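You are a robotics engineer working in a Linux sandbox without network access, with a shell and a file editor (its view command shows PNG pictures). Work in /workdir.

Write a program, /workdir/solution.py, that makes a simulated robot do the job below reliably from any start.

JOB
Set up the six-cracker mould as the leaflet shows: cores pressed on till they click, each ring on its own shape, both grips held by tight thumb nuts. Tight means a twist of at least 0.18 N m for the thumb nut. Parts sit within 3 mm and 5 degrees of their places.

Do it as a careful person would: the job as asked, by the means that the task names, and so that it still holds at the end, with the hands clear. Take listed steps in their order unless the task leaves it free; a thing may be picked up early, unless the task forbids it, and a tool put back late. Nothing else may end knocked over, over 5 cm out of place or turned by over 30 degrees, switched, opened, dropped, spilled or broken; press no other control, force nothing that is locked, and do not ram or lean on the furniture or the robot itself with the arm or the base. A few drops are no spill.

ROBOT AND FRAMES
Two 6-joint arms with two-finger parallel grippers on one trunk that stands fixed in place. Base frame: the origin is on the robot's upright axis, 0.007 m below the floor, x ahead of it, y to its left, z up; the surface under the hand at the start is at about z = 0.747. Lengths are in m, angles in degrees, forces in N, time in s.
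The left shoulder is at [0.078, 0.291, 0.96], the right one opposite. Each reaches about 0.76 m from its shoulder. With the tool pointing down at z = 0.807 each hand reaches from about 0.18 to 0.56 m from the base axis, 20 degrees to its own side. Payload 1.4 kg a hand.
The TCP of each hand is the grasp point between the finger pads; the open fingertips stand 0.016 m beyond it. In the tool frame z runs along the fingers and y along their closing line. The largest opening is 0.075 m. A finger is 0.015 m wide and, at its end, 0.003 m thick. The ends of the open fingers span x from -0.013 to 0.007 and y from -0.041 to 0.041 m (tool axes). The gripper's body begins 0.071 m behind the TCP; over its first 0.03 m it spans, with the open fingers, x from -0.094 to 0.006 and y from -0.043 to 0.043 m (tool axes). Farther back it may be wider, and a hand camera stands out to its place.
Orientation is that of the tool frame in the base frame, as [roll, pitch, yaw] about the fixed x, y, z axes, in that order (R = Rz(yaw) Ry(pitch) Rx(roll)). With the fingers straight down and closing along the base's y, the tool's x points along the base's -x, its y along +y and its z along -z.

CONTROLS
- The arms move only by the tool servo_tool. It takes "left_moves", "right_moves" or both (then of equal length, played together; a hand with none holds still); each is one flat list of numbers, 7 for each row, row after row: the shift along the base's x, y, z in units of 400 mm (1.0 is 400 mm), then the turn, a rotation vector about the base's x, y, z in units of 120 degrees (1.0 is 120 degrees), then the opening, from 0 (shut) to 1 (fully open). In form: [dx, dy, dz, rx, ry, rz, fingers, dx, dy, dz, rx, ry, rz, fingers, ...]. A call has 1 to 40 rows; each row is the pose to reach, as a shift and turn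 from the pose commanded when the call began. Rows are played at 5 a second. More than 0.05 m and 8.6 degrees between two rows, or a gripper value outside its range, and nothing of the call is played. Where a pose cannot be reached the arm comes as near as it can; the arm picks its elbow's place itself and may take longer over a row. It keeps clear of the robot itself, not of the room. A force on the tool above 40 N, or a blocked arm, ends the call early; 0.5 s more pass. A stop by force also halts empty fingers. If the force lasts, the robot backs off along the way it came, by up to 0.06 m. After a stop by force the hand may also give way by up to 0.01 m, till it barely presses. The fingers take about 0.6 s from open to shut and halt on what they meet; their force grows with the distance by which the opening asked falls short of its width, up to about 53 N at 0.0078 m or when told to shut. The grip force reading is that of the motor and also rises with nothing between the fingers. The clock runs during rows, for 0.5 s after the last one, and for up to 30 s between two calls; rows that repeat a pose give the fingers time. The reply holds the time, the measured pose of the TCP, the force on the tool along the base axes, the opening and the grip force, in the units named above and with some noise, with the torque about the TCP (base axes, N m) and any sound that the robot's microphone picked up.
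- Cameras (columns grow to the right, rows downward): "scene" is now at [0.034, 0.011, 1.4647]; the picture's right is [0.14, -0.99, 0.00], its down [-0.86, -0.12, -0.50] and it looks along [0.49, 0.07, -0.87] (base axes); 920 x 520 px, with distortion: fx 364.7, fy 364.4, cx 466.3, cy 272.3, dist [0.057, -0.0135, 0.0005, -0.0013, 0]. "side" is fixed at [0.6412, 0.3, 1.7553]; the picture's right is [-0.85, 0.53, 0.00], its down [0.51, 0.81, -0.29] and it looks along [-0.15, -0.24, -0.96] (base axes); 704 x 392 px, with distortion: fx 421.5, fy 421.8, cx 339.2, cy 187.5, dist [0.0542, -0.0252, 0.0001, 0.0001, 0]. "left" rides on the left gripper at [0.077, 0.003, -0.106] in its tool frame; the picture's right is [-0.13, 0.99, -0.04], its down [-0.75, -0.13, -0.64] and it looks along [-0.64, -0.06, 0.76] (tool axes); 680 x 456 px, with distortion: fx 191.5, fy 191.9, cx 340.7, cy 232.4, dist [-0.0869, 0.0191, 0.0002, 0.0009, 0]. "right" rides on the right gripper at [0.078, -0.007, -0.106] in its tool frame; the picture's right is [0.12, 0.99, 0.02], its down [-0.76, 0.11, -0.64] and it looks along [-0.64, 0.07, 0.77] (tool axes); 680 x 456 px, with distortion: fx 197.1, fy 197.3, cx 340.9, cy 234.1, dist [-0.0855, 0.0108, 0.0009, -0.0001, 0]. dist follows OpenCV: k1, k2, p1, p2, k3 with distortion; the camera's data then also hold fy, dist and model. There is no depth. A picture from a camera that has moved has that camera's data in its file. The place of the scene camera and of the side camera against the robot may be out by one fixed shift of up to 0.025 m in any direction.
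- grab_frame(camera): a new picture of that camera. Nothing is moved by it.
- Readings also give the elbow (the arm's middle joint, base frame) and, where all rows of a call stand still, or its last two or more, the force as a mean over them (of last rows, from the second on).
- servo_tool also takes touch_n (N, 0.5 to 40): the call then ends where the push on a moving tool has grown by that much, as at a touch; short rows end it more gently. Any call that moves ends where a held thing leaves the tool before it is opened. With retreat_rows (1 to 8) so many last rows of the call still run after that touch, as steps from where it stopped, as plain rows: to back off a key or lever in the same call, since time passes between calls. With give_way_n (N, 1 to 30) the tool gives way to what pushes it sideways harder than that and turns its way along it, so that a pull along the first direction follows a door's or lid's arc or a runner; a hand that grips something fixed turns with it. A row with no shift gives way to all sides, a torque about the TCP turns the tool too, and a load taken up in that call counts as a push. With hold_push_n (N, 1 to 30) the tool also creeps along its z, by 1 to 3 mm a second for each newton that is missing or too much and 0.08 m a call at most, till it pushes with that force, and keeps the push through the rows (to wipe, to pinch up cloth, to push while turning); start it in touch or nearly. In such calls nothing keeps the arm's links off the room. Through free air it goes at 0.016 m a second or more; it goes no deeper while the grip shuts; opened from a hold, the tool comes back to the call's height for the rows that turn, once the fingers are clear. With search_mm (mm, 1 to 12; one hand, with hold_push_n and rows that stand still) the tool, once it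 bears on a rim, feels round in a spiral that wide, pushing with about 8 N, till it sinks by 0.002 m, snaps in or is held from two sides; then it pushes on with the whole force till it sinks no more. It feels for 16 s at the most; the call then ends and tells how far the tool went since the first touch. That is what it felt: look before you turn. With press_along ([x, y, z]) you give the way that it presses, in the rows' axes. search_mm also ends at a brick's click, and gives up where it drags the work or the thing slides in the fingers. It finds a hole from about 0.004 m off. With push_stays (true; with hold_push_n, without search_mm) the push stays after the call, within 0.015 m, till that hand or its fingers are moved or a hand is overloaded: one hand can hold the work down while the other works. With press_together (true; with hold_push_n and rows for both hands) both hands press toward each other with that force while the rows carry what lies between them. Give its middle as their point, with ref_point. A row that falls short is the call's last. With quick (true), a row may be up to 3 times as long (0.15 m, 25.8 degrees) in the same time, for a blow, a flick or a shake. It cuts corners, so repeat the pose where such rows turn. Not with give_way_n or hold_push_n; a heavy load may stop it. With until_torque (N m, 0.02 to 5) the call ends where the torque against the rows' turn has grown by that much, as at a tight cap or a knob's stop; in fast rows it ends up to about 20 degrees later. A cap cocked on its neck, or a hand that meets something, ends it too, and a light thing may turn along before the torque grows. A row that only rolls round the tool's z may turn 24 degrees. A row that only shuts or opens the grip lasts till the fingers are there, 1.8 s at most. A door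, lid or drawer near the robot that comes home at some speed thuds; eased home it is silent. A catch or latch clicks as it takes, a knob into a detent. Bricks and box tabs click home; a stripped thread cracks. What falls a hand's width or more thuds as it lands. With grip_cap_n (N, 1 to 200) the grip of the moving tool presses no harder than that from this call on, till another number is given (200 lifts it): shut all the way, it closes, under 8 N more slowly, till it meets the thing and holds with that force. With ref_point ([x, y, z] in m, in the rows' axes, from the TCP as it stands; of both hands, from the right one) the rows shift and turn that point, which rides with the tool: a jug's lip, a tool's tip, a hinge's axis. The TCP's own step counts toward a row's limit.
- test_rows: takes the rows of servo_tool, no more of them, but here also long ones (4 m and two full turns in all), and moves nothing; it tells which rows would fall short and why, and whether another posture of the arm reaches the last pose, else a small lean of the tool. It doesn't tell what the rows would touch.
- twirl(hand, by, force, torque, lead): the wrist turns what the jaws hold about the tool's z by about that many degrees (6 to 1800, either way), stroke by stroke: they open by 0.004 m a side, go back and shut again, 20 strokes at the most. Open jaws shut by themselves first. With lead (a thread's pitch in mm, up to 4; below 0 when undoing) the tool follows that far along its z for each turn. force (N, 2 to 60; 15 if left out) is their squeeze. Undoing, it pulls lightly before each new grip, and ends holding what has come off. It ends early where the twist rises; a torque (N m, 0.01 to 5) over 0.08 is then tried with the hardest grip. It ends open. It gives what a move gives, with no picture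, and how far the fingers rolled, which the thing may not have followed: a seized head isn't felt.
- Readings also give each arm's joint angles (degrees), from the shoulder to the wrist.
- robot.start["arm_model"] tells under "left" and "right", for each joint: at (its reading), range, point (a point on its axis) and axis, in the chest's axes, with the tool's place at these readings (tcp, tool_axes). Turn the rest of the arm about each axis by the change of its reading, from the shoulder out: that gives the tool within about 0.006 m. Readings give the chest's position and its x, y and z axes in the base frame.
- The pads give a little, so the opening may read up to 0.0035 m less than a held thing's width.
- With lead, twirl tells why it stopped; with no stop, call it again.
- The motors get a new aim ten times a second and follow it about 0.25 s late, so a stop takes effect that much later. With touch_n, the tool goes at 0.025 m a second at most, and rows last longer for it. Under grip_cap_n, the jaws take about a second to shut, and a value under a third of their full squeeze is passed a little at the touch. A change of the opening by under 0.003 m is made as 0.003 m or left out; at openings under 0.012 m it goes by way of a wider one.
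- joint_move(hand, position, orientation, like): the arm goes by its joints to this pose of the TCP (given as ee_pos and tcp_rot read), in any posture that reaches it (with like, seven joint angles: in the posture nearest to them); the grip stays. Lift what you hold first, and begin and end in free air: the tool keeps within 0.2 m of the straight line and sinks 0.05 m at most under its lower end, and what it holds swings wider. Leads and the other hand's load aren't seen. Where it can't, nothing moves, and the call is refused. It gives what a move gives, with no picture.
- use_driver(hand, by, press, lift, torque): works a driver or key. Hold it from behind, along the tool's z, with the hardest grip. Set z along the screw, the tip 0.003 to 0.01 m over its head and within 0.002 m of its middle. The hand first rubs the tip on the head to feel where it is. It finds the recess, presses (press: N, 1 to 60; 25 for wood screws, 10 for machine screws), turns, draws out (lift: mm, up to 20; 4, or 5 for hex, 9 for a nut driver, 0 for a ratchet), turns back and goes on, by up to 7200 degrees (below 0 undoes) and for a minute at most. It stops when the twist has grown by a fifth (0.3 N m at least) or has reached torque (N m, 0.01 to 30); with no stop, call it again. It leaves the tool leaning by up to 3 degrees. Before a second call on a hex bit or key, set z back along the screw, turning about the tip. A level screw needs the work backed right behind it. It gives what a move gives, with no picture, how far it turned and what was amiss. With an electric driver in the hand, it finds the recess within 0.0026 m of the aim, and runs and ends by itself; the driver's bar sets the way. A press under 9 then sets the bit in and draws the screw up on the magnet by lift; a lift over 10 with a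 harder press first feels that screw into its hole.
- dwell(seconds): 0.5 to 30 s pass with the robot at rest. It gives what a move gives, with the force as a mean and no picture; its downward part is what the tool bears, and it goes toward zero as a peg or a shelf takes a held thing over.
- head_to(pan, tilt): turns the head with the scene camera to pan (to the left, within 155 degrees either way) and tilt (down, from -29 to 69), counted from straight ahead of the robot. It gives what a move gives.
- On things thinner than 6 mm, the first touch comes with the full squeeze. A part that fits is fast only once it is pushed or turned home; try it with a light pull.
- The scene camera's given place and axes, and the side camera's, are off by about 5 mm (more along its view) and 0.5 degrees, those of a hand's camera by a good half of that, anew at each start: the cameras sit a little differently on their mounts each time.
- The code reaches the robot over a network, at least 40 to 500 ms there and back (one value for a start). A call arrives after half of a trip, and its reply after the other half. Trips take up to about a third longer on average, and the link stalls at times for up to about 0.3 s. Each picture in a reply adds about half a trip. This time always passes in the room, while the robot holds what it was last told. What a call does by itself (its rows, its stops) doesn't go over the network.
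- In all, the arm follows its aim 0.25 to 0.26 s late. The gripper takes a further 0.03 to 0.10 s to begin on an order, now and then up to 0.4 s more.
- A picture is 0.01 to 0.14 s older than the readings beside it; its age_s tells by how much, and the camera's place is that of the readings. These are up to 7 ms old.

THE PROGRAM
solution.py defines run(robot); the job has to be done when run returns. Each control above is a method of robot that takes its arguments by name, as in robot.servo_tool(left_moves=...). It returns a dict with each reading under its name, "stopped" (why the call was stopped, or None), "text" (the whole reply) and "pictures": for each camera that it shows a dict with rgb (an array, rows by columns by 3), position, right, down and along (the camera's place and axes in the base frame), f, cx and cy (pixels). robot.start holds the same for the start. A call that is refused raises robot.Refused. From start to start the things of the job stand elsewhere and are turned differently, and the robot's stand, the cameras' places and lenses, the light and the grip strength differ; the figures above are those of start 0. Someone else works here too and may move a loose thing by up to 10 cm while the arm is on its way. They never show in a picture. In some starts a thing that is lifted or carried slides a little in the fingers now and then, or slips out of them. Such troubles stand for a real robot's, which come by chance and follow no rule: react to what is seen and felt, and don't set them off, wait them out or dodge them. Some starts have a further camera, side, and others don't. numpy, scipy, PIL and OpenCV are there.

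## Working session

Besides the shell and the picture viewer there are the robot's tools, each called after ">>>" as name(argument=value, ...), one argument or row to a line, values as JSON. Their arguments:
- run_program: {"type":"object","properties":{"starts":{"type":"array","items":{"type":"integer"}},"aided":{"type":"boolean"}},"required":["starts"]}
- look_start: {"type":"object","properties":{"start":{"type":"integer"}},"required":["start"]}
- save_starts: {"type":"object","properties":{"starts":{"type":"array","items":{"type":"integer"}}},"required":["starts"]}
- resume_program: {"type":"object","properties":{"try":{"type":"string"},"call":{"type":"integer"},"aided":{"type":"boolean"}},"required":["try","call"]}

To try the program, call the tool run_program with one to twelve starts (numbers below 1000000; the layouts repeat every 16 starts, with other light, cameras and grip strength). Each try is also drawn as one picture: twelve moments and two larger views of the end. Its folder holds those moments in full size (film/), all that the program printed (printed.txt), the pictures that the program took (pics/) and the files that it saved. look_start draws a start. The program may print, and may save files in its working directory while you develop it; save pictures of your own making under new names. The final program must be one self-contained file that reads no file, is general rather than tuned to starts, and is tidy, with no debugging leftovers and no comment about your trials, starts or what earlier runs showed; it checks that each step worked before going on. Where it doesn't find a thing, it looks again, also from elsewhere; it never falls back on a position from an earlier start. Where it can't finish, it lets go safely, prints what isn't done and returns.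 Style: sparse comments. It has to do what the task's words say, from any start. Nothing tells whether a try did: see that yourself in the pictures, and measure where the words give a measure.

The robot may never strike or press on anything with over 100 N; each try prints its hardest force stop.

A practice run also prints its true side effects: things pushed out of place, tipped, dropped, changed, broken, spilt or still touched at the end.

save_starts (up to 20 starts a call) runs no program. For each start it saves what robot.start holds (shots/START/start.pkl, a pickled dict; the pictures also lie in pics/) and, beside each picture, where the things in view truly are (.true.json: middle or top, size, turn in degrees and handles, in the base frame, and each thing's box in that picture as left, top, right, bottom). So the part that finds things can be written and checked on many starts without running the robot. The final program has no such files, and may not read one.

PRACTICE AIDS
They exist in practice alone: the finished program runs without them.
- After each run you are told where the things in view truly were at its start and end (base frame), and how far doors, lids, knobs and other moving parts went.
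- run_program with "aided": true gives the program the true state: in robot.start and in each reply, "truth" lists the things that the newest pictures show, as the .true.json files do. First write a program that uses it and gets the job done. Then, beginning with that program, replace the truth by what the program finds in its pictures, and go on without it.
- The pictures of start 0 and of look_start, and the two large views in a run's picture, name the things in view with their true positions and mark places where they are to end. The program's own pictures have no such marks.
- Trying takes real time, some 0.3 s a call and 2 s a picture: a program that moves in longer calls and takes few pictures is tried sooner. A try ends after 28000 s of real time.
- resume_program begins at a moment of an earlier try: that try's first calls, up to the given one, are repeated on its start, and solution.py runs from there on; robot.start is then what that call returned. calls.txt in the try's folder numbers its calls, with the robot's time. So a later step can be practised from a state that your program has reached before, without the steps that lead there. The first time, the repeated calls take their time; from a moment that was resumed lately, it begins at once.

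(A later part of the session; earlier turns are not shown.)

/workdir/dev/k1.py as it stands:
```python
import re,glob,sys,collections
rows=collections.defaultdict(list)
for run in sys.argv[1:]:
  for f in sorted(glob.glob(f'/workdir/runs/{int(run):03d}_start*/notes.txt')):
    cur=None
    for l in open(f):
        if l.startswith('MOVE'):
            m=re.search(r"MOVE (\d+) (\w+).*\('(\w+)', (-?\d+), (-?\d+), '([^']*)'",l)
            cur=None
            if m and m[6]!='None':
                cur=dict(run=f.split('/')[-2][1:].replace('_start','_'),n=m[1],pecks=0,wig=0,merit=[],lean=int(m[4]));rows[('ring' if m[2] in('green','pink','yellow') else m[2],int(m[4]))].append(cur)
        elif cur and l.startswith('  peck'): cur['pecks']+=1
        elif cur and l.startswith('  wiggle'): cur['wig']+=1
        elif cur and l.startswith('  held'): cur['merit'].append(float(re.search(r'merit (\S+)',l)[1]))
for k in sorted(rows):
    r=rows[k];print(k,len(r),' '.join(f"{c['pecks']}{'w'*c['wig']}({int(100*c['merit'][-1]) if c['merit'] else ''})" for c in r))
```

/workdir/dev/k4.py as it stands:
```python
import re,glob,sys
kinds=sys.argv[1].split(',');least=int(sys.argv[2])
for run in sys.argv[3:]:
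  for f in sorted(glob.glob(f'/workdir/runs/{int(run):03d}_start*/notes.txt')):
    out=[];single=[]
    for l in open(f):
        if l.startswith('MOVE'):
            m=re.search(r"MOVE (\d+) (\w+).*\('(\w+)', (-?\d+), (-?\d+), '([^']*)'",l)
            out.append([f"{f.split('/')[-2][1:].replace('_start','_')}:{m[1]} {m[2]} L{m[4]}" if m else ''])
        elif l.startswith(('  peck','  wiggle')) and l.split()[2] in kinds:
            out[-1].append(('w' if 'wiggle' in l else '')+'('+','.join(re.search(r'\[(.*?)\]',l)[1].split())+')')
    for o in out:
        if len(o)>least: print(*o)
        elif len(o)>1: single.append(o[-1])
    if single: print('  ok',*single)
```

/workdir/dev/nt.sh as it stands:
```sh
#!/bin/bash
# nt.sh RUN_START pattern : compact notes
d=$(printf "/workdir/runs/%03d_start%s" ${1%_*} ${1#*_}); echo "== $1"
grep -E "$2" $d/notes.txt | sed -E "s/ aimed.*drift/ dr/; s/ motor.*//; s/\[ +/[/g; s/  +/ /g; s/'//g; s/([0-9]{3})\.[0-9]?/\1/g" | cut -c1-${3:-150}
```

>>> run_program(
  starts=[33,34,35,37,40,43,46,47],
  aided=true,
)

```text
start 33: the program ran to its end; ended at 682 s after 408 calls; force stops 0; side effects: none; picture: runs/033_start33/film.png
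truly, at the start (base frame, m): round ring middle [0.526, 0.242, 0.753], turned 144.0 degrees; six-sided ring middle [0.602, 0.247, 0.753], turned 103.0 degrees; square ring middle [0.754, -0.163, 0.753], turned -113.0 degrees; round ring middle [0.638, -0.179, 0.753], turned 85.0 degrees; six-sided ring middle [0.547, -0.166, 0.753], turned 167.0 degrees; square ring middle [0.727, 0.33, 0.753], turned -179.0 degrees; wooden grip middle [0.519, 0.129, 0.753], turned 96.0 degrees; wooden grip middle [0.513, -0.037, 0.753], turned -83.0 degrees; mould core middle [0.395, 0.223, 0.752], turned 2.0 degrees; mould core middle [0.412, 0.114, 0.752], turned -27.0 degrees; mould core middle [0.433, 0.028, 0.756], turned -123.0 degrees; mould core middle [0.436, -0.013, 0.752], turned 5.0 degrees; mould core middle [0.45, -0.063, 0.752], turned 12.0 degrees; mould core middle [0.479, -0.143, 0.752], turned -82.0 degrees; thumb nut middle [0.427, 0.263, 0.75], turned -147.0 degrees; thumb nut middle [0.519, -0.226, 0.75], turned -138.0 degrees
truly, at the end (base frame, m): round ring middle [0.513, 0.24, 0.753], turned 143.0 degrees; six-sided ring middle [0.588, 0.245, 0.753], turned 103.0 degrees; square ring middle [0.74, -0.164, 0.753], turned -113.0 degrees; round ring middle [0.624, -0.18, 0.753], turned 85.0 degrees; six-sided ring middle [0.533, -0.168, 0.753], turned 167.0 degrees; square ring middle [0.719, 0.333, 0.751], turned 179.0 degrees; wooden grip middle [0.464, 0.122, 0.753], turned 97.0 degrees; wooden grip middle [0.483, -0.04, 0.753], turned -83.0 degrees; mould core middle [0.389, 0.221, 0.752], turned -4.0 degrees; mould core middle [0.679, 0.24, 0.756], turned 171.0 degrees; mould core middle [0.526, 0.111, 0.778], turned -98.0 degrees; mould core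 middle [0.544, -0.039, 0.778], turned 133.0 degrees; mould core middle [0.535, 0.036, 0.778], turned -167.0 degrees; mould core middle [0.621, -0.03, 0.778], turned 122.0 degrees; thumb nut middle [0.41, 0.261, 0.75], turned -147.0 degrees; thumb nut middle [0.502, -0.228, 0.75], turned -137.0 degrees
Trying again: a core is not where it was seen
Trying again: there is no room to take a core
Trying again: a core is not where it was seen
Trying again: a core is not where it was seen
Trying again: row 1 steps farther than a row can; nothing moved
Trying again: a core is not where it was seen
~~~~~~~~~^^^^^^^^^^^^^^^^^^^^^^^^^^^^^^^^^^
  File "solution.py", line 1643, in locate
    raise Trouble(f"a {part.kind} is not where it was seen")
<run_path>.Trouble: a core is not where it was seen

start 34: the program ran to its end; ended at 1522 s after 837 calls; force stops 0; side effects: none; picture: runs/033_start34/film.png
truly, at the start (base frame, m): round ring middle [0.391, 0.653, 0.756], turned 146.0 degrees; six-sided ring middle [0.308, 0.602, 0.756], turned 85.0 degrees; square ring middle [0.206, 0.571, 0.756], turned 160.0 degrees; round ring middle [0.611, 0.198, 0.756], turned -159.0 degrees; six-sided ring middle [0.503, 0.168, 0.756], turned -169.0 degrees; square ring middle [0.69, 0.289, 0.756], turned -59.0 degrees; wooden grip middle [0.324, 0.396, 0.756], turned 127.0 degrees; wooden grip middle [0.412, 0.259, 0.756], turned 133.0 degrees; mould core middle [0.204, 0.385, 0.755], turned -61.0 degrees; mould core middle [0.247, 0.347, 0.755], turned 6.0 degrees; mould core middle [0.306, 0.316, 0.755], turned 67.0 degrees; mould core middle [0.312, 0.291, 0.759], turned -175.0 degrees; mould core middle [0.338, 0.25, 0.755], turned 17.0 degrees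; mould core middle [0.369, 0.208, 0.755], turned 121.0 degrees; thumb nut middle [0.167, 0.471, 0.753], turned 28.0 degrees; thumb nut middle [0.463, 0.092, 0.753], turned -82.0 degrees
truly, at the end (base frame, m): round ring middle [0.561, 0.392, 0.773], turned 109.0 degrees; six-sided ring middle [0.511, 0.457, 0.773], turned 68.0 degrees; square ring middle [0.461, 0.521, 0.773], turned -142.0 degrees; round ring middle [0.394, 0.47, 0.773], turned -133.0 degrees; six-sided ring middle [0.445, 0.405, 0.773], turned -112.0 degrees; square ring middle [0.495, 0.34, 0.773], turned -52.0 degrees; wooden grip middle [0.384, 0.552, 0.773], turned -142.0 degrees; wooden grip middle [0.572, 0.31, 0.773], turned -142.0 degrees; mould core middle [0.461, 0.522, 0.783], turned -145.0 degrees; mould core middle [0.495, 0.34, 0.783], turned -126.0 degrees; mould core middle [0.394, 0.47, 0.783], turned -76.0 degrees; mould core middle [0.511, 0.457, 0.783], turned -63.0 degrees; mould core middle [0.445, 0.405, 0.783], turned -99.0 degrees; mould core middle [0.562, 0.392, 0.783], turned -88.0 degrees; thumb nut middle [0.384, 0.552, 0.791], turned 9.0 degrees; thumb nut middle [0.573, 0.31, 0.791], turned -3.0 degrees
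Trying again: a move fell short
Trying again: a move fell short

start 35: the program ran to its end; ended at 1903 s after 1088 calls; force stops 1, the hardest at 40 N; side effects: none; picture: runs/033_start35/film.png
truly, at the start (base frame, m): round ring middle [0.686, -0.18, 0.761], turned -130.0 degrees; six-sided ring middle [0.602, 0.283, 0.761], turned -54.0 degrees; square ring middle [0.511, 0.298, 0.761], turned 112.0 degrees; round ring middle [0.451, 0.26, 0.761], turned 2.0 degrees; six-sided ring middle [0.504, -0.207, 0.761], turned 128.0 degrees; square ring middle [0.574, -0.175, 0.761], turned -72.0 degrees; wooden grip middle [0.434, 0.117, 0.761], turned 76.0 degrees; wooden grip middle [0.469, -0.027, 0.761], turned 94.0 degrees; mould core middle [0.367, 0.211, 0.76], turned -32.0 degrees; mould core middle [0.319, 0.152, 0.751], turned 113.0 degrees; mould core middle [0.365, 0.047, 0.764], turned -99.0 degrees; mould core middle [0.378, 0.014, 0.764], turned -105.0 degrees; mould core middle [0.383, -0.1, 0.76], turned -16.0 degrees; mould core middle [0.407, -0.144, 0.76], turned 12.0 degrees; thumb nut middle [0.389, 0.255, 0.759], turned 92.0 degrees; thumb nut middle [0.43, -0.16, 0.759], turned -57.0 degrees
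truly, at the end (base frame, m): round ring middle [0.684, -0.18, 0.761], turned -130.0 degrees; six-sided ring middle [0.6, 0.283, 0.761], turned -54.0 degrees; square ring middle [0.509, 0.298, 0.761], turned 112.0 degrees; round ring middle [0.449, 0.26, 0.761], turned 2.0 degrees; six-sided ring middle [0.502, -0.207, 0.761], turned 128.0 degrees; square ring middle [0.572, -0.175, 0.761], turned -71.0 degrees; wooden grip middle [0.408, 0.117, 0.761], turned 61.0 degrees; wooden grip middle [0.467, -0.027, 0.761], turned 94.0 degrees; mould core middle [0.593, 0.131, 0.785], turned 177.0 degrees; mould core middle [0.317, 0.151, 0.751], turned -157.0 degrees; mould core middle [0.519, 0.121, 0.785], turned -67.0 degrees; mould core middle [0.529, 0.05, 0.785], turned -88.0 degrees; mould core middle [0.539, -0.022, 0.785], turned 122.0 degrees; mould core middle [0.602, 0.06, 0.785], turned -85.0 degrees; thumb nut middle [0.387, 0.255, 0.759], turned 92.0 degrees; thumb nut middle [0.459, -0.145, 0.759], turned -43.0 degrees
Trying again: stopped in row 9 (left hand): the force on the tool passed its limit at 40 N (the readings are from after the stop); the commanded pose is now the measured one
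plete(step)
    ~~~~~~~~~~~~~^^^^^^
  File "solution.py", line 2099, in complete
    raise Trouble("a step of the leaflet makes no headway")
<run_path>.Trouble: a step of the leaflet makes no headway

start 37: the program ran to its end; ended at 1895 s after 1051 calls; force stops 0; side effects: none; picture: runs/033_start37/film.png
truly, at the start (base frame, m): round ring middle [0.749, 0.285, 0.761], turned 88.0 degrees; six-sided ring middle [0.627, 0.28, 0.761], turned 144.0 degrees; square ring middle [0.534, 0.274, 0.761], turned 117.0 degrees; round ring middle [0.654, -0.209, 0.761], turned 178.0 degrees; six-sided ring middle [0.559, -0.214, 0.761], turned 175.0 degrees; square ring middle [0.758, -0.208, 0.761], turned 137.0 degrees; wooden grip middle [0.537, 0.156, 0.761], turned -121.0 degrees; wooden grip middle [0.537, -0.034, 0.761], turned 89.0 degrees; mould core middle [0.461, 0.25, 0.76], turned 13.0 degrees; mould core middle [0.447, 0.185, 0.76], turned -25.0 degrees; mould core middle [0.452, 0.1, 0.764], turned 116.0 degrees; mould core middle [0.447, 0.033, 0.764], turned -163.0 degrees; mould core middle [0.458, -0.01, 0.76], turned -20.0 degrees; mould core middle [0.478, -0.064, 0.76], turned -78.0 degrees; thumb nut middle [0.435, 0.29, 0.759], turned 170.0 degrees; thumb nut middle [0.493, -0.108, 0.759], turned -33.0 degrees
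truly, at the end (base frame, m): round ring middle [0.643, 0.131, 0.778], turned 56.0 degrees; six-sided ring middle [0.722, 0.052, 0.778], turned 150.0 degrees; square ring middle [0.723, 0.13, 0.778], turned 90.0 degrees; round ring middle [0.722, -0.026, 0.778], turned -165.0 degrees; six-sided ring middle [0.642, 0.052, 0.778], turned -150.0 degrees; square ring middle [0.642, -0.026, 0.778], turned 90.0 degrees; wooden grip middle [0.682, -0.095, 0.777], turned 180.0 degrees; wooden grip middle [0.683, 0.199, 0.777], turned 0.0 degrees; mould core middle [0.722, 0.052, 0.788], turned -171.0 degrees; mould core middle [0.642, 0.052, 0.788], turned 104.0 degrees; mould core middle [0.642, 0.131, 0.788], turned 117.0 degrees; mould core middle [0.722, -0.026, 0.788], turned -167.0 degrees; mould core middle [0.642, -0.026, 0.788], turned 143.0 degrees; mould core middle [0.722, 0.131, 0.788], turned 129.0 degrees; thumb nut middle [0.682, 0.199, 0.795], turned 48.0 degrees; thumb nut middle [0.682, -0.094, 0.795], turned 180.0 degrees
Trying again: a core is not where it was seen
Trying again: row 1 steps farther than a row can; nothing moved
Trying again: row 1 steps farther than a row can; nothing moved

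start 40: the program ran to its end; ended at 797 s after 431 calls; force stops 0; side effects: none; picture: runs/033_start40/film.png
truly, at the start (base frame, m): round ring middle [0.728, 0.065, 0.763], turned -46.0 degrees; six-sided ring middle [0.63, -0.36, 0.763], turned -85.0 degrees; square ring middle [0.581, 0.121, 0.763], turned 152.0 degrees; round ring middle [0.508, -0.363, 0.763], turned 65.0 degrees; six-sided ring middle [0.653, 0.072, 0.763], turned 95.0 degrees; square ring middle [0.694, -0.394, 0.763], turned 58.0 degrees; wooden grip middle [0.515, -0.062, 0.763], turned 98.0 degrees; wooden grip middle [0.514, -0.244, 0.763], turned 91.0 degrees; mould core middle [0.421, -0.003, 0.753], turned -99.0 degrees; mould core middle [0.405, -0.082, 0.753], turned 113.0 degrees; mould core middle [0.435, -0.131, 0.762], turned 28.0 degrees; mould core middle [0.478, -0.139, 0.766], turned 131.0 degrees; mould core middle [0.481, -0.26, 0.762], turned 22.0 degrees; mould core middle [0.45, -0.307, 0.762], turned 28.0 degrees; thumb nut middle [0.427, 0.056, 0.754], turned -147.0 degrees; thumb nut middle [0.44, -0.378, 0.761], turned -8.0 degrees
truly, at the end (base frame, m): round ring middle [0.719, 0.065, 0.763], turned -47.0 degrees; six-sided ring middle [0.619, -0.359, 0.763], turned -86.0 degrees; square ring middle [0.572, 0.122, 0.763], turned 151.0 degrees; round ring middle [0.497, -0.362, 0.763], turned 65.0 degrees; six-sided ring middle [0.644, 0.072, 0.763], turned 94.0 degrees; square ring middle [0.683, -0.394, 0.763], turned 58.0 degrees; wooden grip middle [0.482, -0.059, 0.763], turned 85.0 degrees; wooden grip middle [0.466, -0.239, 0.763], turned 85.0 degrees; mould core middle [0.411, -0.002, 0.753], turned 175.0 degrees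; mould core middle [0.529, -0.214, 0.788], turned -162.0 degrees; mould core middle [0.607, -0.221, 0.788], turned 176.0 degrees; mould core middle [0.543, -0.063, 0.788], turned 160.0 degrees; mould core middle [0.435, -0.258, 0.762], turned 2.0 degrees; mould core middle [0.536, -0.138, 0.788], turned -167.0 degrees; thumb nut middle [0.494, 0.07, 0.761], turned -151.0 degrees; thumb nut middle [0.426, -0.376, 0.761], turned -8.0 degrees
Trying again: a core is not where it was seen
Trying again: no part for the far left core can be had
Trying again: no part for the far left core can be had
Trying again: no part for the far left core can be had
Trying again: no part for the far left core can be had
*arguments)
    ~~~~~~^^^^^^^^^^^^
  File "solution.py", line 2066, in advance
    raise Trouble(f"no part for the {seats[0]} can be had")
<run_path>.Trouble: no part for the far left core can be had

start 43: the program ran to its end; ended at 1978 s after 971 calls; force stops 0; side effects: none; picture: runs/033_start43/film.png
truly, at the start (base frame, m): round ring middle [0.67, 0.436, 0.758], turned 39.0 degrees; six-sided ring middle [0.553, 0.4, 0.761], turned 18.0 degrees; square ring middle [0.56, -0.07, 0.761], turned -64.0 degrees; round ring middle [0.462, 0.37, 0.761], turned 54.0 degrees; six-sided ring middle [0.656, -0.127, 0.761], turned 76.0 degrees; square ring middle [0.713, -0.043, 0.761], turned -109.0 degrees; wooden grip middle [0.485, 0.209, 0.761], turned 114.0 degrees; wooden grip middle [0.501, 0.045, 0.761], turned 107.0 degrees; mould core middle [0.412, 0.297, 0.76], turned -37.0 degrees; mould core middle [0.401, 0.176, 0.764], turned 92.0 degrees; mould core middle [0.42, 0.139, 0.764], turned -136.0 degrees; mould core middle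 [0.44, 0.082, 0.764], turned -105.0 degrees; mould core middle [0.459, 0.043, 0.76], turned -57.0 degrees; mould core middle [0.447, -0.014, 0.764], turned 179.0 degrees; thumb nut middle [0.375, 0.332, 0.759], turned 171.0 degrees; thumb nut middle [0.476, -0.131, 0.759], turned -161.0 degrees
truly, at the end (base frame, m): round ring middle [0.681, 0.078, 0.777], turned -11.0 degrees; six-sided ring middle [0.589, 0.132, 0.777], turned -16.0 degrees; square ring middle [0.607, 0.059, 0.777], turned -76.0 degrees; round ring middle [0.571, 0.205, 0.777], turned 28.0 degrees; six-sided ring middle [0.663, 0.15, 0.777], turned 104.0 degrees; square ring middle [0.646, 0.222, 0.777], turned 13.0 degrees; wooden grip middle [0.658, 0.006, 0.777], turned 14.0 degrees; wooden grip middle [0.593, 0.277, 0.777], turned -166.0 degrees; mould core middle [0.663, 0.15, 0.786], turned 16.0 degrees; mould core middle [0.571, 0.204, 0.786], turned 103.0 degrees; mould core middle [0.606, 0.059, 0.786], turned 176.0 degrees; mould core middle [0.588, 0.132, 0.786], turned -82.0 degrees; mould core middle [0.68, 0.077, 0.786], turned -122.0 degrees; mould core middle [0.645, 0.222, 0.786], turned -137.0 degrees; thumb nut middle [0.593, 0.276, 0.793], turned 170.0 degrees; thumb nut middle [0.659, 0.005, 0.793], turned -146.0 degrees
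Trying again: there is no room to take a pink
Trying again: a yellow is not where it was seen
Trying again: there is no room to take a yellow
Trying again: a yellow is not where it was seen
Trying again: row 1 steps farther than a row can; nothing moved

start 46: the program ran to its end; ended at 752 s after 440 calls; force stops 0; side effects: gm board is still touched; gm grip1 is still touched; picture: runs/033_start46/film.png
truly, at the start (base frame, m): round ring middle [0.748, 0.341, 0.747], turned 97.0 degrees; six-sided ring middle [0.592, 0.313, 0.75], turned 22.0 degrees; square ring middle [0.506, 0.322, 0.75], turned 57.0 degrees; round ring middle [0.692, -0.182, 0.75], turned -96.0 degrees; six-sided ring middle [0.577, -0.132, 0.75], turned 57.0 degrees; square ring middle [0.789, -0.125, 0.75], turned -34.0 degrees; wooden grip middle [0.505, 0.184, 0.75], turned -86.0 degrees; wooden grip middle [0.539, -0.024, 0.75], turned 89.0 degrees; mould core middle [0.438, 0.188, 0.749], turned 38.0 degrees; mould core middle [0.382, 0.163, 0.741], turned -116.0 degrees; mould core middle [0.429, 0.096, 0.753], turned 24.0 degrees; mould core middle [0.437, 0.026, 0.753], turned 149.0 degrees; mould core middle [0.472, -0.031, 0.749], turned -18.0 degrees; mould core middle [0.468, -0.087, 0.753], turned 35.0 degrees; thumb nut middle [0.419, 0.363, 0.748], turned 128.0 degrees; thumb nut middle [0.497, -0.162, 0.748], turned -35.0 degrees
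truly, at the end (base frame, m): round ring middle [0.749, 0.341, 0.742], turned 98.0 degrees; six-sided ring middle [0.574, 0.311, 0.75], turned 22.0 degrees; square ring middle [0.489, 0.321, 0.75], turned 56.0 degrees; round ring middle [0.674, -0.184, 0.75], turned -96.0 degrees; six-sided ring middle [0.559, -0.134, 0.75], turned 57.0 degrees; square ring middle [0.785, -0.125, 0.747], turned -34.0 degrees; wooden grip middle [0.431, 0.176, 0.75], turned -84.0 degrees; wooden grip middle [0.452, -0.033, 0.75], turned 96.0 degrees; mould core middle [0.514, -0.004, 0.777], turned -115.0 degrees; mould core middle [0.498, 0.154, 0.777], turned -147.0 degrees; mould core middle [0.506, 0.075, 0.777], turned 28.0 degrees; mould core middle [0.578, 0.162, 0.777], turned 167.0 degrees; mould core middle [0.413, -0.025, 0.749], turned -14.0 degrees; mould core middle [0.595, 0.004, 0.777], turned 35.0 degrees; thumb nut middle [0.399, 0.362, 0.748], turned 128.0 degrees; thumb nut middle [0.475, -0.164, 0.748], turned -35.0 degrees
Trying again: a core is not where it was seen
Trying again: a core is not where it was seen
Trying again: a core is not where it was seen
Trying again: a core is not where it was seen
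Trying again: no part for the far middle core can be had
Trying again: a core is not where it was seen
Trying again: no part for the far middle core can be had
Trying again: no part for the far middle core can be had
~~~~~~~~~^^^^^^^^^^^^^^^^^^^^^^^^^^^^^^^^^^
  File "solution.py", line 1643, in locate
    raise Trouble(f"a {part.kind} is not where it was seen")
<run_path>.Trouble: a core is not where it was seen

start 47: the program ran to its end; ended at 1154 s after 679 calls; force stops 0; side effects: none; picture: runs/033_start47/film.png
truly, at the start (base frame, m): round ring middle [0.635, 0.226, 0.767], turned -86.0 degrees; six-sided ring middle [0.768, 0.289, 0.767], turned 142.0 degrees; square ring middle [0.522, 0.235, 0.767], turned 96.0 degrees; round ring middle [0.664, -0.234, 0.767], turned 177.0 degrees; six-sided ring middle [0.562, -0.26, 0.767], turned 77.0 degrees; square ring middle [0.762, -0.219, 0.767], turned -95.0 degrees; wooden grip middle [0.55, 0.08, 0.767], turned -71.0 degrees; wooden grip middle [0.534, -0.113, 0.767], turned 129.0 degrees; mould core middle [0.425, 0.169, 0.766], turned -15.0 degrees; mould core middle [0.431, 0.122, 0.766], turned -177.0 degrees; mould core middle [0.461, 0.061, 0.766], turned 12.0 degrees; mould core middle [0.467, -0.023, 0.766], turned 52.0 degrees; mould core middle [0.455, -0.076, 0.766], turned -162.0 degrees; mould core middle [0.47, -0.115, 0.766], turned -97.0 degrees; thumb nut middle [0.442, 0.251, 0.764], turned 112.0 degrees; thumb nut middle [0.451, -0.251, 0.764], turned -161.0 degrees
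truly, at the end (base frame, m): round ring middle [0.521, 0.078, 0.783], turned -103.0 degrees; six-sided ring middle [0.742, 0.278, 0.784], turned 101.0 degrees; square ring middle [0.602, 0.081, 0.783], turned 92.0 degrees; round ring middle [0.606, -0.077, 0.783], turned -172.0 degrees; six-sided ring middle [0.524, -0.001, 0.783], turned 152.0 degrees; square ring middle [0.526, -0.079, 0.783], turned -88.0 degrees; wooden grip middle [0.459, 0.076, 0.767], turned -88.0 degrees; wooden grip middle [0.464, -0.117, 0.767], turned 92.0 degrees; mould core middle [0.527, -0.079, 0.793], turned -161.0 degrees; mould core middle [0.607, -0.076, 0.793], turned 130.0 degrees; mould core middle [0.605, 0.002, 0.793], turned 167.0 degrees; mould core middle [0.522, 0.078, 0.793], turned 90.0 degrees; mould core middle [0.602, 0.08, 0.793], turned -152.0 degrees; mould core middle [0.524, 0.0, 0.793], turned 124.0 degrees; thumb nut middle [0.422, 0.251, 0.764], turned 111.0 degrees; thumb nut middle [0.43, -0.252, 0.764], turned -162.0 degrees
Trying again: a core is not where it was seen
Trying again: a core is not where it was seen
Trying again: a core is not where it was seen
Trying again: the fingers did not close on the plate
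Trying again: stopped in row 4 (left hand): the held thing left the tool; the commanded pose is now the measured one
Trying again: a pink is not where it was seen
Trying again: a pink is not where it was seen
Trying again: a pink is not where it was seen

    ~~~~~~~~~~~^^^^^^^^^^^^^^^^^^^^^^^^^^^
  File "solution.py", line 1643, in locate
    raise Trouble(f"a {part.kind} is not where it was seen")
<run_path>.Trouble: a pink is not where it was seen
```

```bash
cd /workdir
ls runs/033_start33 | head -12 | tr '\n' ' '; dev/nt.sh 33_33 'MOVE|TROUBLE|audit|hole|^k |DESYNC|slide|set down' 200 | tail -48
```

```text
calls.txt film film.png kept log.pkl notes.txt pics printed.txt snaps solution.py state_105.pkl state_129.pkl == 33_33
k 0.971 draw 0.100 board [187 283]
 hole left lying cos 0.66 dark 0.01
MOVE 63 core [392 219 752] tilt 90 cost 2.1 (left, 45, -93, None, [420, 202, 765], -135, 40)
TROUBLE 67 a core is not where it was seen [advance, <genexpr>, deliver, take, locate]
 hole left standing cos 0.61 dark -0.05
MOVE 79 core [427 22.4 758] tilt 0 cost 0.2 (left, 30, -44, near left core, [621, 116, 788], -23, 30)
 hole right lying cos 0.69 dark -0.13
MOVE 109 core [473 -152 755] tilt 90 cost 1.8 (right, 55, 30, None, [462, -171, 765], -225, 35)
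 set down [-2.2 -1.3 -2.6] tilt 2
 hole right lying cos 0.66 dark -0.16
MOVE 133 core [430 -17.3 753] tilt 90 cost 3.4 (right, 40, -260, None, [452, -236, 765], -225, 40)
 set down [-1.2 -0.7 -1.6] tilt 10
 hole right lying cos 0.67 dark -0.21
MOVE 154 core [444 -68.5 754] tilt 90 cost 3.1 (right, -25, -68, None, [451, 207, 765], 30, 50)
 set down [1.6 1.5 4.5] tilt 13
 hole left lying cos 0.66 dark 0.48
MOVE 175 core [407 108 754] tilt 90 cost 3.0 (left, -25, 55, None, [672, 253, 765], -30, 50)
TROUBLE 177 there is no room to take a core [advance, draw_plate, deliver, take, regrasp]
 hole left lying cos 0.66 dark 0.54
MOVE 186 core [407 109 753] tilt 90 cost 3.5 (left, -25, 56, None, [672, 253, 765], -30, 50)
 set down [0.4 0.3 1.3] tilt 14
slide -100 left 45.0 5.3 board [591 35.6]
slide -100 right 45.0 5.3 board [591 35.6]
 hole right standing cos 0.59 dark -0.03
MOVE 230 core [440 -241 758] tilt 0 cost 0.0 (right, 20, 6, near right core, [536, -46.7, 788], 21, 20)
 hole left standing cos 0.61 dark -0.02
MOVE 257 core [443 209 756] tilt 0 cost 0.0 (left, 20, -16, near middle core, [528, 30.0, 788], -23, 20)
 hole right standing cos 0.60 dark -0.03
MOVE 285 core [449 -178 758] tilt 0 cost 0.3 (right, 35, 18, far right core, [612, -39.2, 788], 21, 35)
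 hole left lying cos 0.66 dark 0.14
MOVE 315 core [385 216 752] tilt 90 cost 2.0 (left, 45, -94, None, [400, 200, 765], -135, 40)
TROUBLE 319 a core is not where it was seen [advance, <genexpr>, deliver, take, locate]
 hole left lying cos 0.75 dark 0.02
MOVE 331 core [386 217 753] tilt 90 cost 1.9 (left, 45, -95, None, [400, 200, 765], -135, 40)
TROUBLE 335 a core is not where it was seen [advance, <genexpr>, deliver, take, locate]
 hole left standing cos 0.51 dark 0.12
MOVE 347 core [659 252 756 ] tilt 0 cost 0.3 (left, 35, -5, far middle core, [604, 39.0, 788], -23, 35)
TROUBLE 365 row 1 steps farther than a row can; nothing moved [advance, <genexpr>, deliver, put_in, insert, rise, servo, call, call, _answer]
 set down [3. 0.8 3.7] tilt 1
 hole left lying cos 0.77 dark 0.00
MOVE 388 core [384 216 753] tilt 90 cost 1.9 (left, 45, -95, None, [400, 200, 765], -135, 40)
TROUBLE 392 a core is not where it was seen [advance, <genexpr>, deliver, take, locate]
 hole left lying cos 0.73 dark 0.02
MOVE 404 core [385 217 753] tilt 90 cost 1.9 (left, 45, -94, None, [400, 200, 765], -135, 40)
TROUBLE 408 a core is not where it was seen [advance, <genexpr>, deliver, take, locate]
```

```bash
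cd /workdir && ls runs | tail -20 && wc -l dev/src/*.py
```

```text
030_start0
030_start18
031_start1
031_start11
031_start12
031_start2
031_start4
031_start5
031_start6
031_start8
032_start0
032_start1
033_start33
033_start34
033_start35
033_start37
033_start40
033_start43
033_start46
033_start47
   160 dev/src/a_geometry.py
   328 dev/src/b_vision.py
   183 dev/src/c_parts.py
   234 dev/src/d_arm.py
    77 dev/src/e_calib.py
   277 dev/src/f_bench.py
   215 dev/src/g_plan.py
   187 dev/src/h_cell.py
   313 dev/src/i_handling.py
   162 dev/src/j_job.py
  2136 total
```

```bash
cd /workdir && cat dev/src/j_job.py
```

```text
# ---------------------------------------------------------------- the job

EASY_REACH = {"grip": 0.60, "nut": 0.575}
MOST_SETBACKS, MOST_ROUNDS = 8, 40


class Job(Worker):
    """Decides what to do next."""

    busy = origin = None

    @property
    def drawn(self):
        return -(inv(self.origin) @ self.bench.plate)[0, 3]

    def within_reach(self, seat, draw=0.0):
        point = apply(self.bench.plate, seat.place[:3, 3] - [draw, 0, 0])
        return min(arm.distance(point) for arm in self.hands) < EASY_REACH.get(seat.kind, 0.62)

    def plan_draw(self, seats):
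        """Settles how far the plate is to be drawn up to bring these seats within easy reach."""
        draw = min((d for d in np.arange(0, 0.12, 0.005) if all(self.within_reach(seat, d) for seat in seats)), default=0.12)
        self.bench.draw = draw if draw > 0.017 and len(self.hands) > 1 else 0.0
        note('k %.3f draw %.3f' % (self.bench.k, self.bench.draw), 'board', mm(self.bench.board_half))  # dev

    def deliver(self, part, seats):
        """Brings a part into one of the seats by as many moves as that needs; with no seats, just out of the way."""
        self.busy = part
        for _ in range(5):
            if not part.inspected:
                self.inspect(part)
            planner = Planner(self.bench, self.hands, part)
            move = planner.to_seat(seats) if part.upright else NO_MOVE
            if move.cost > 3:
                detour = planner.to_spot(seats)
                move = cheapest([move, detour._replace(cost=detour.cost + 1.5)])
            note('MOVE', self.robot.n, part.kind, mm(part.middle), 'tilt %.0f' % deg(tilt_of(part.T)), 'cost %.1f' % move.cost, move.cost < np.inf and (move.arm.name, int(round(deg(move.lean))), int(deg(azimuth_of(move.pick))), str(move.seat), mm(move.place[:3, 3]).tolist(), int(deg(azimuth_of(move.place))), int(180 - deg(tilt_of(move.place)))))  # dev
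            if move.cost == np.inf:
                return False
            self.take(move)
            if move.seat:
                self.put_in(move)
                return True
            self.set_down(move.arm, move.place)
            if not seats:
                return True
        raise Trouble(f"a {part.kind} does not get to its place")

    def draw_plate(self):
        """Clears the way for the plate, and once that is clear draws it up."""
        bench = self.bench
        for part in sorted(bench.loose, key=lambda p: p.failures):
            if part.kind != "grip" and part.failures < 3 and (bench.in_lane(part.middle, part) or bench.on_brink(part)):
                if self.deliver(part, []):
                    return
        self.slide_plate(-bench.draw)
        bench.draw = 0.0

    def free(self, part):
        """Does something about a part that cannot be taken as it lies; tells whether there was anything to do."""
        bench, arm = self.bench, self.nearest_hand(part.middle)
        self.busy = part
        if part.kind in SIDES and arm.distance(part.middle) > 0.62:
            self.fetch(part)
        elif not part.verified:
            self.locate(part, [self.look_at(arm, part.middle, height=0.08)], 0.025)
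        elif self.drawn > 0.015 and bench.over_plate(part.middle + (part.half_width + 0.025) * bench.plate[:3, 0]):
            self.slide_plate(min(self.drawn, 0.03))
        else:
            return any(self.deliver(other, []) for other in sorted(bench.loose, key=lambda p: norm(p.middle - part.middle))
                       if other is not part and norm(other.middle - part.middle) < part.half_width + other.body.radius + 0.05)
        return True

    def advance(self, step):
        """Does one thing towards a step of the leaflet."""
        bench = self.bench
        for seat in step:
            if seat.part and not seat.finished:
                self.busy = seat.part
                return self.tighten(seat) if seat.kind == "nut" else self.press_again(seat)
        seats = [seat for seat in step if not seat.part and (not bench.draw or seat.kind == "core" and self.within_reach(seat))]
        if not seats:
            return self.draw_plate()
        parts = [part for part in bench.loose if any(seat.kind == part.kind for seat in seats)]
        parts.sort(key=lambda p: (p.failures, not bench.on_brink(p), p.lying, self.nearest_hand(p.middle).distance(p.middle)))
        if any(self.deliver(part, [seat for seat in seats if seat.kind == part.kind]) for part in parts) or any(map(self.free, parts)):
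            return None
        bench.phantoms = []
        self.sweep()
        raise Trouble(f"no part for the {seats[0]} can be had")

    def attempt(self, action, *arguments):
        """Tries an action and tells whether it worked; after a failure the hands are brought clear."""
        self.busy = None
        try:
            action(*arguments)
        except (Trouble, self.robot.Refused) as trouble:
            note('TROUBLE', self.robot.n, trouble, [f.name for f in _tb.extract_tb(trouble.__traceback__)][1:])  # dev
            self.setbacks += 1
            if self.busy:
                self.busy.failures += 1
            if self.setbacks > MOST_SETBACKS:
                raise
            print(f"Trying again: {trouble}")
            self.attempt(self.recover)
            return False
        return True

    def insist(self, action):
        while not self.attempt(action):
            continue
        self.setbacks = 0

    def complete(self, step):
        if self.bench.steps.index(step) < self.skip: return  # dev
        for _ in range(MOST_ROUNDS):
            if all(seat.finished for seat in step):
                return
            self.attempt(self.survey)
            save(self, ' '.join(str(int(sum(s.done for s in st))) for st in self.bench.steps))  # dev
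            if self.attempt(self.advance, step):
                self.setbacks = 0
        raise Trouble("a step of the leaflet makes no headway")

    def put_back(self):
        self.survey()
        if self.drawn > 0.03:
            self.slide_plate(self.drawn - 0.01)
            self.survey()

    def prepare(self):
        self.insist(self.get_bearings)
        self.attempt(self.sweep)
        self.origin = self.bench.plate
        self.plan_draw([seat for seat in self.bench.seats if seat.kind != "nut"])

    def assemble(self):
        *steps, nuts = self.bench.steps
        for step in steps:
            self.complete(step)
        self.plan_draw([seat for seat in nuts if not seat.part])
        self.complete(nuts)
        self.insist(self.put_back)

    def withdraw(self):
        for action in (self.recover, self.overview):
            with contextlib.suppress(Trouble, self.robot.Refused):
                action()


def run(robot):
    job = Job(robot)
    try:
        job.prepare()
        job.assemble()
    except (Trouble, robot.Refused) as trouble:
        print(f"Stopping: {trouble}")
        job.withdraw()
    undone = [str(seat) for seat in (job.bench.seats if job.bench else sum(leaflet_steps(1), [])) if not seat.done]
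    print("Not done: " + ", ".join(undone) if undone else "The mould is set up.")
```

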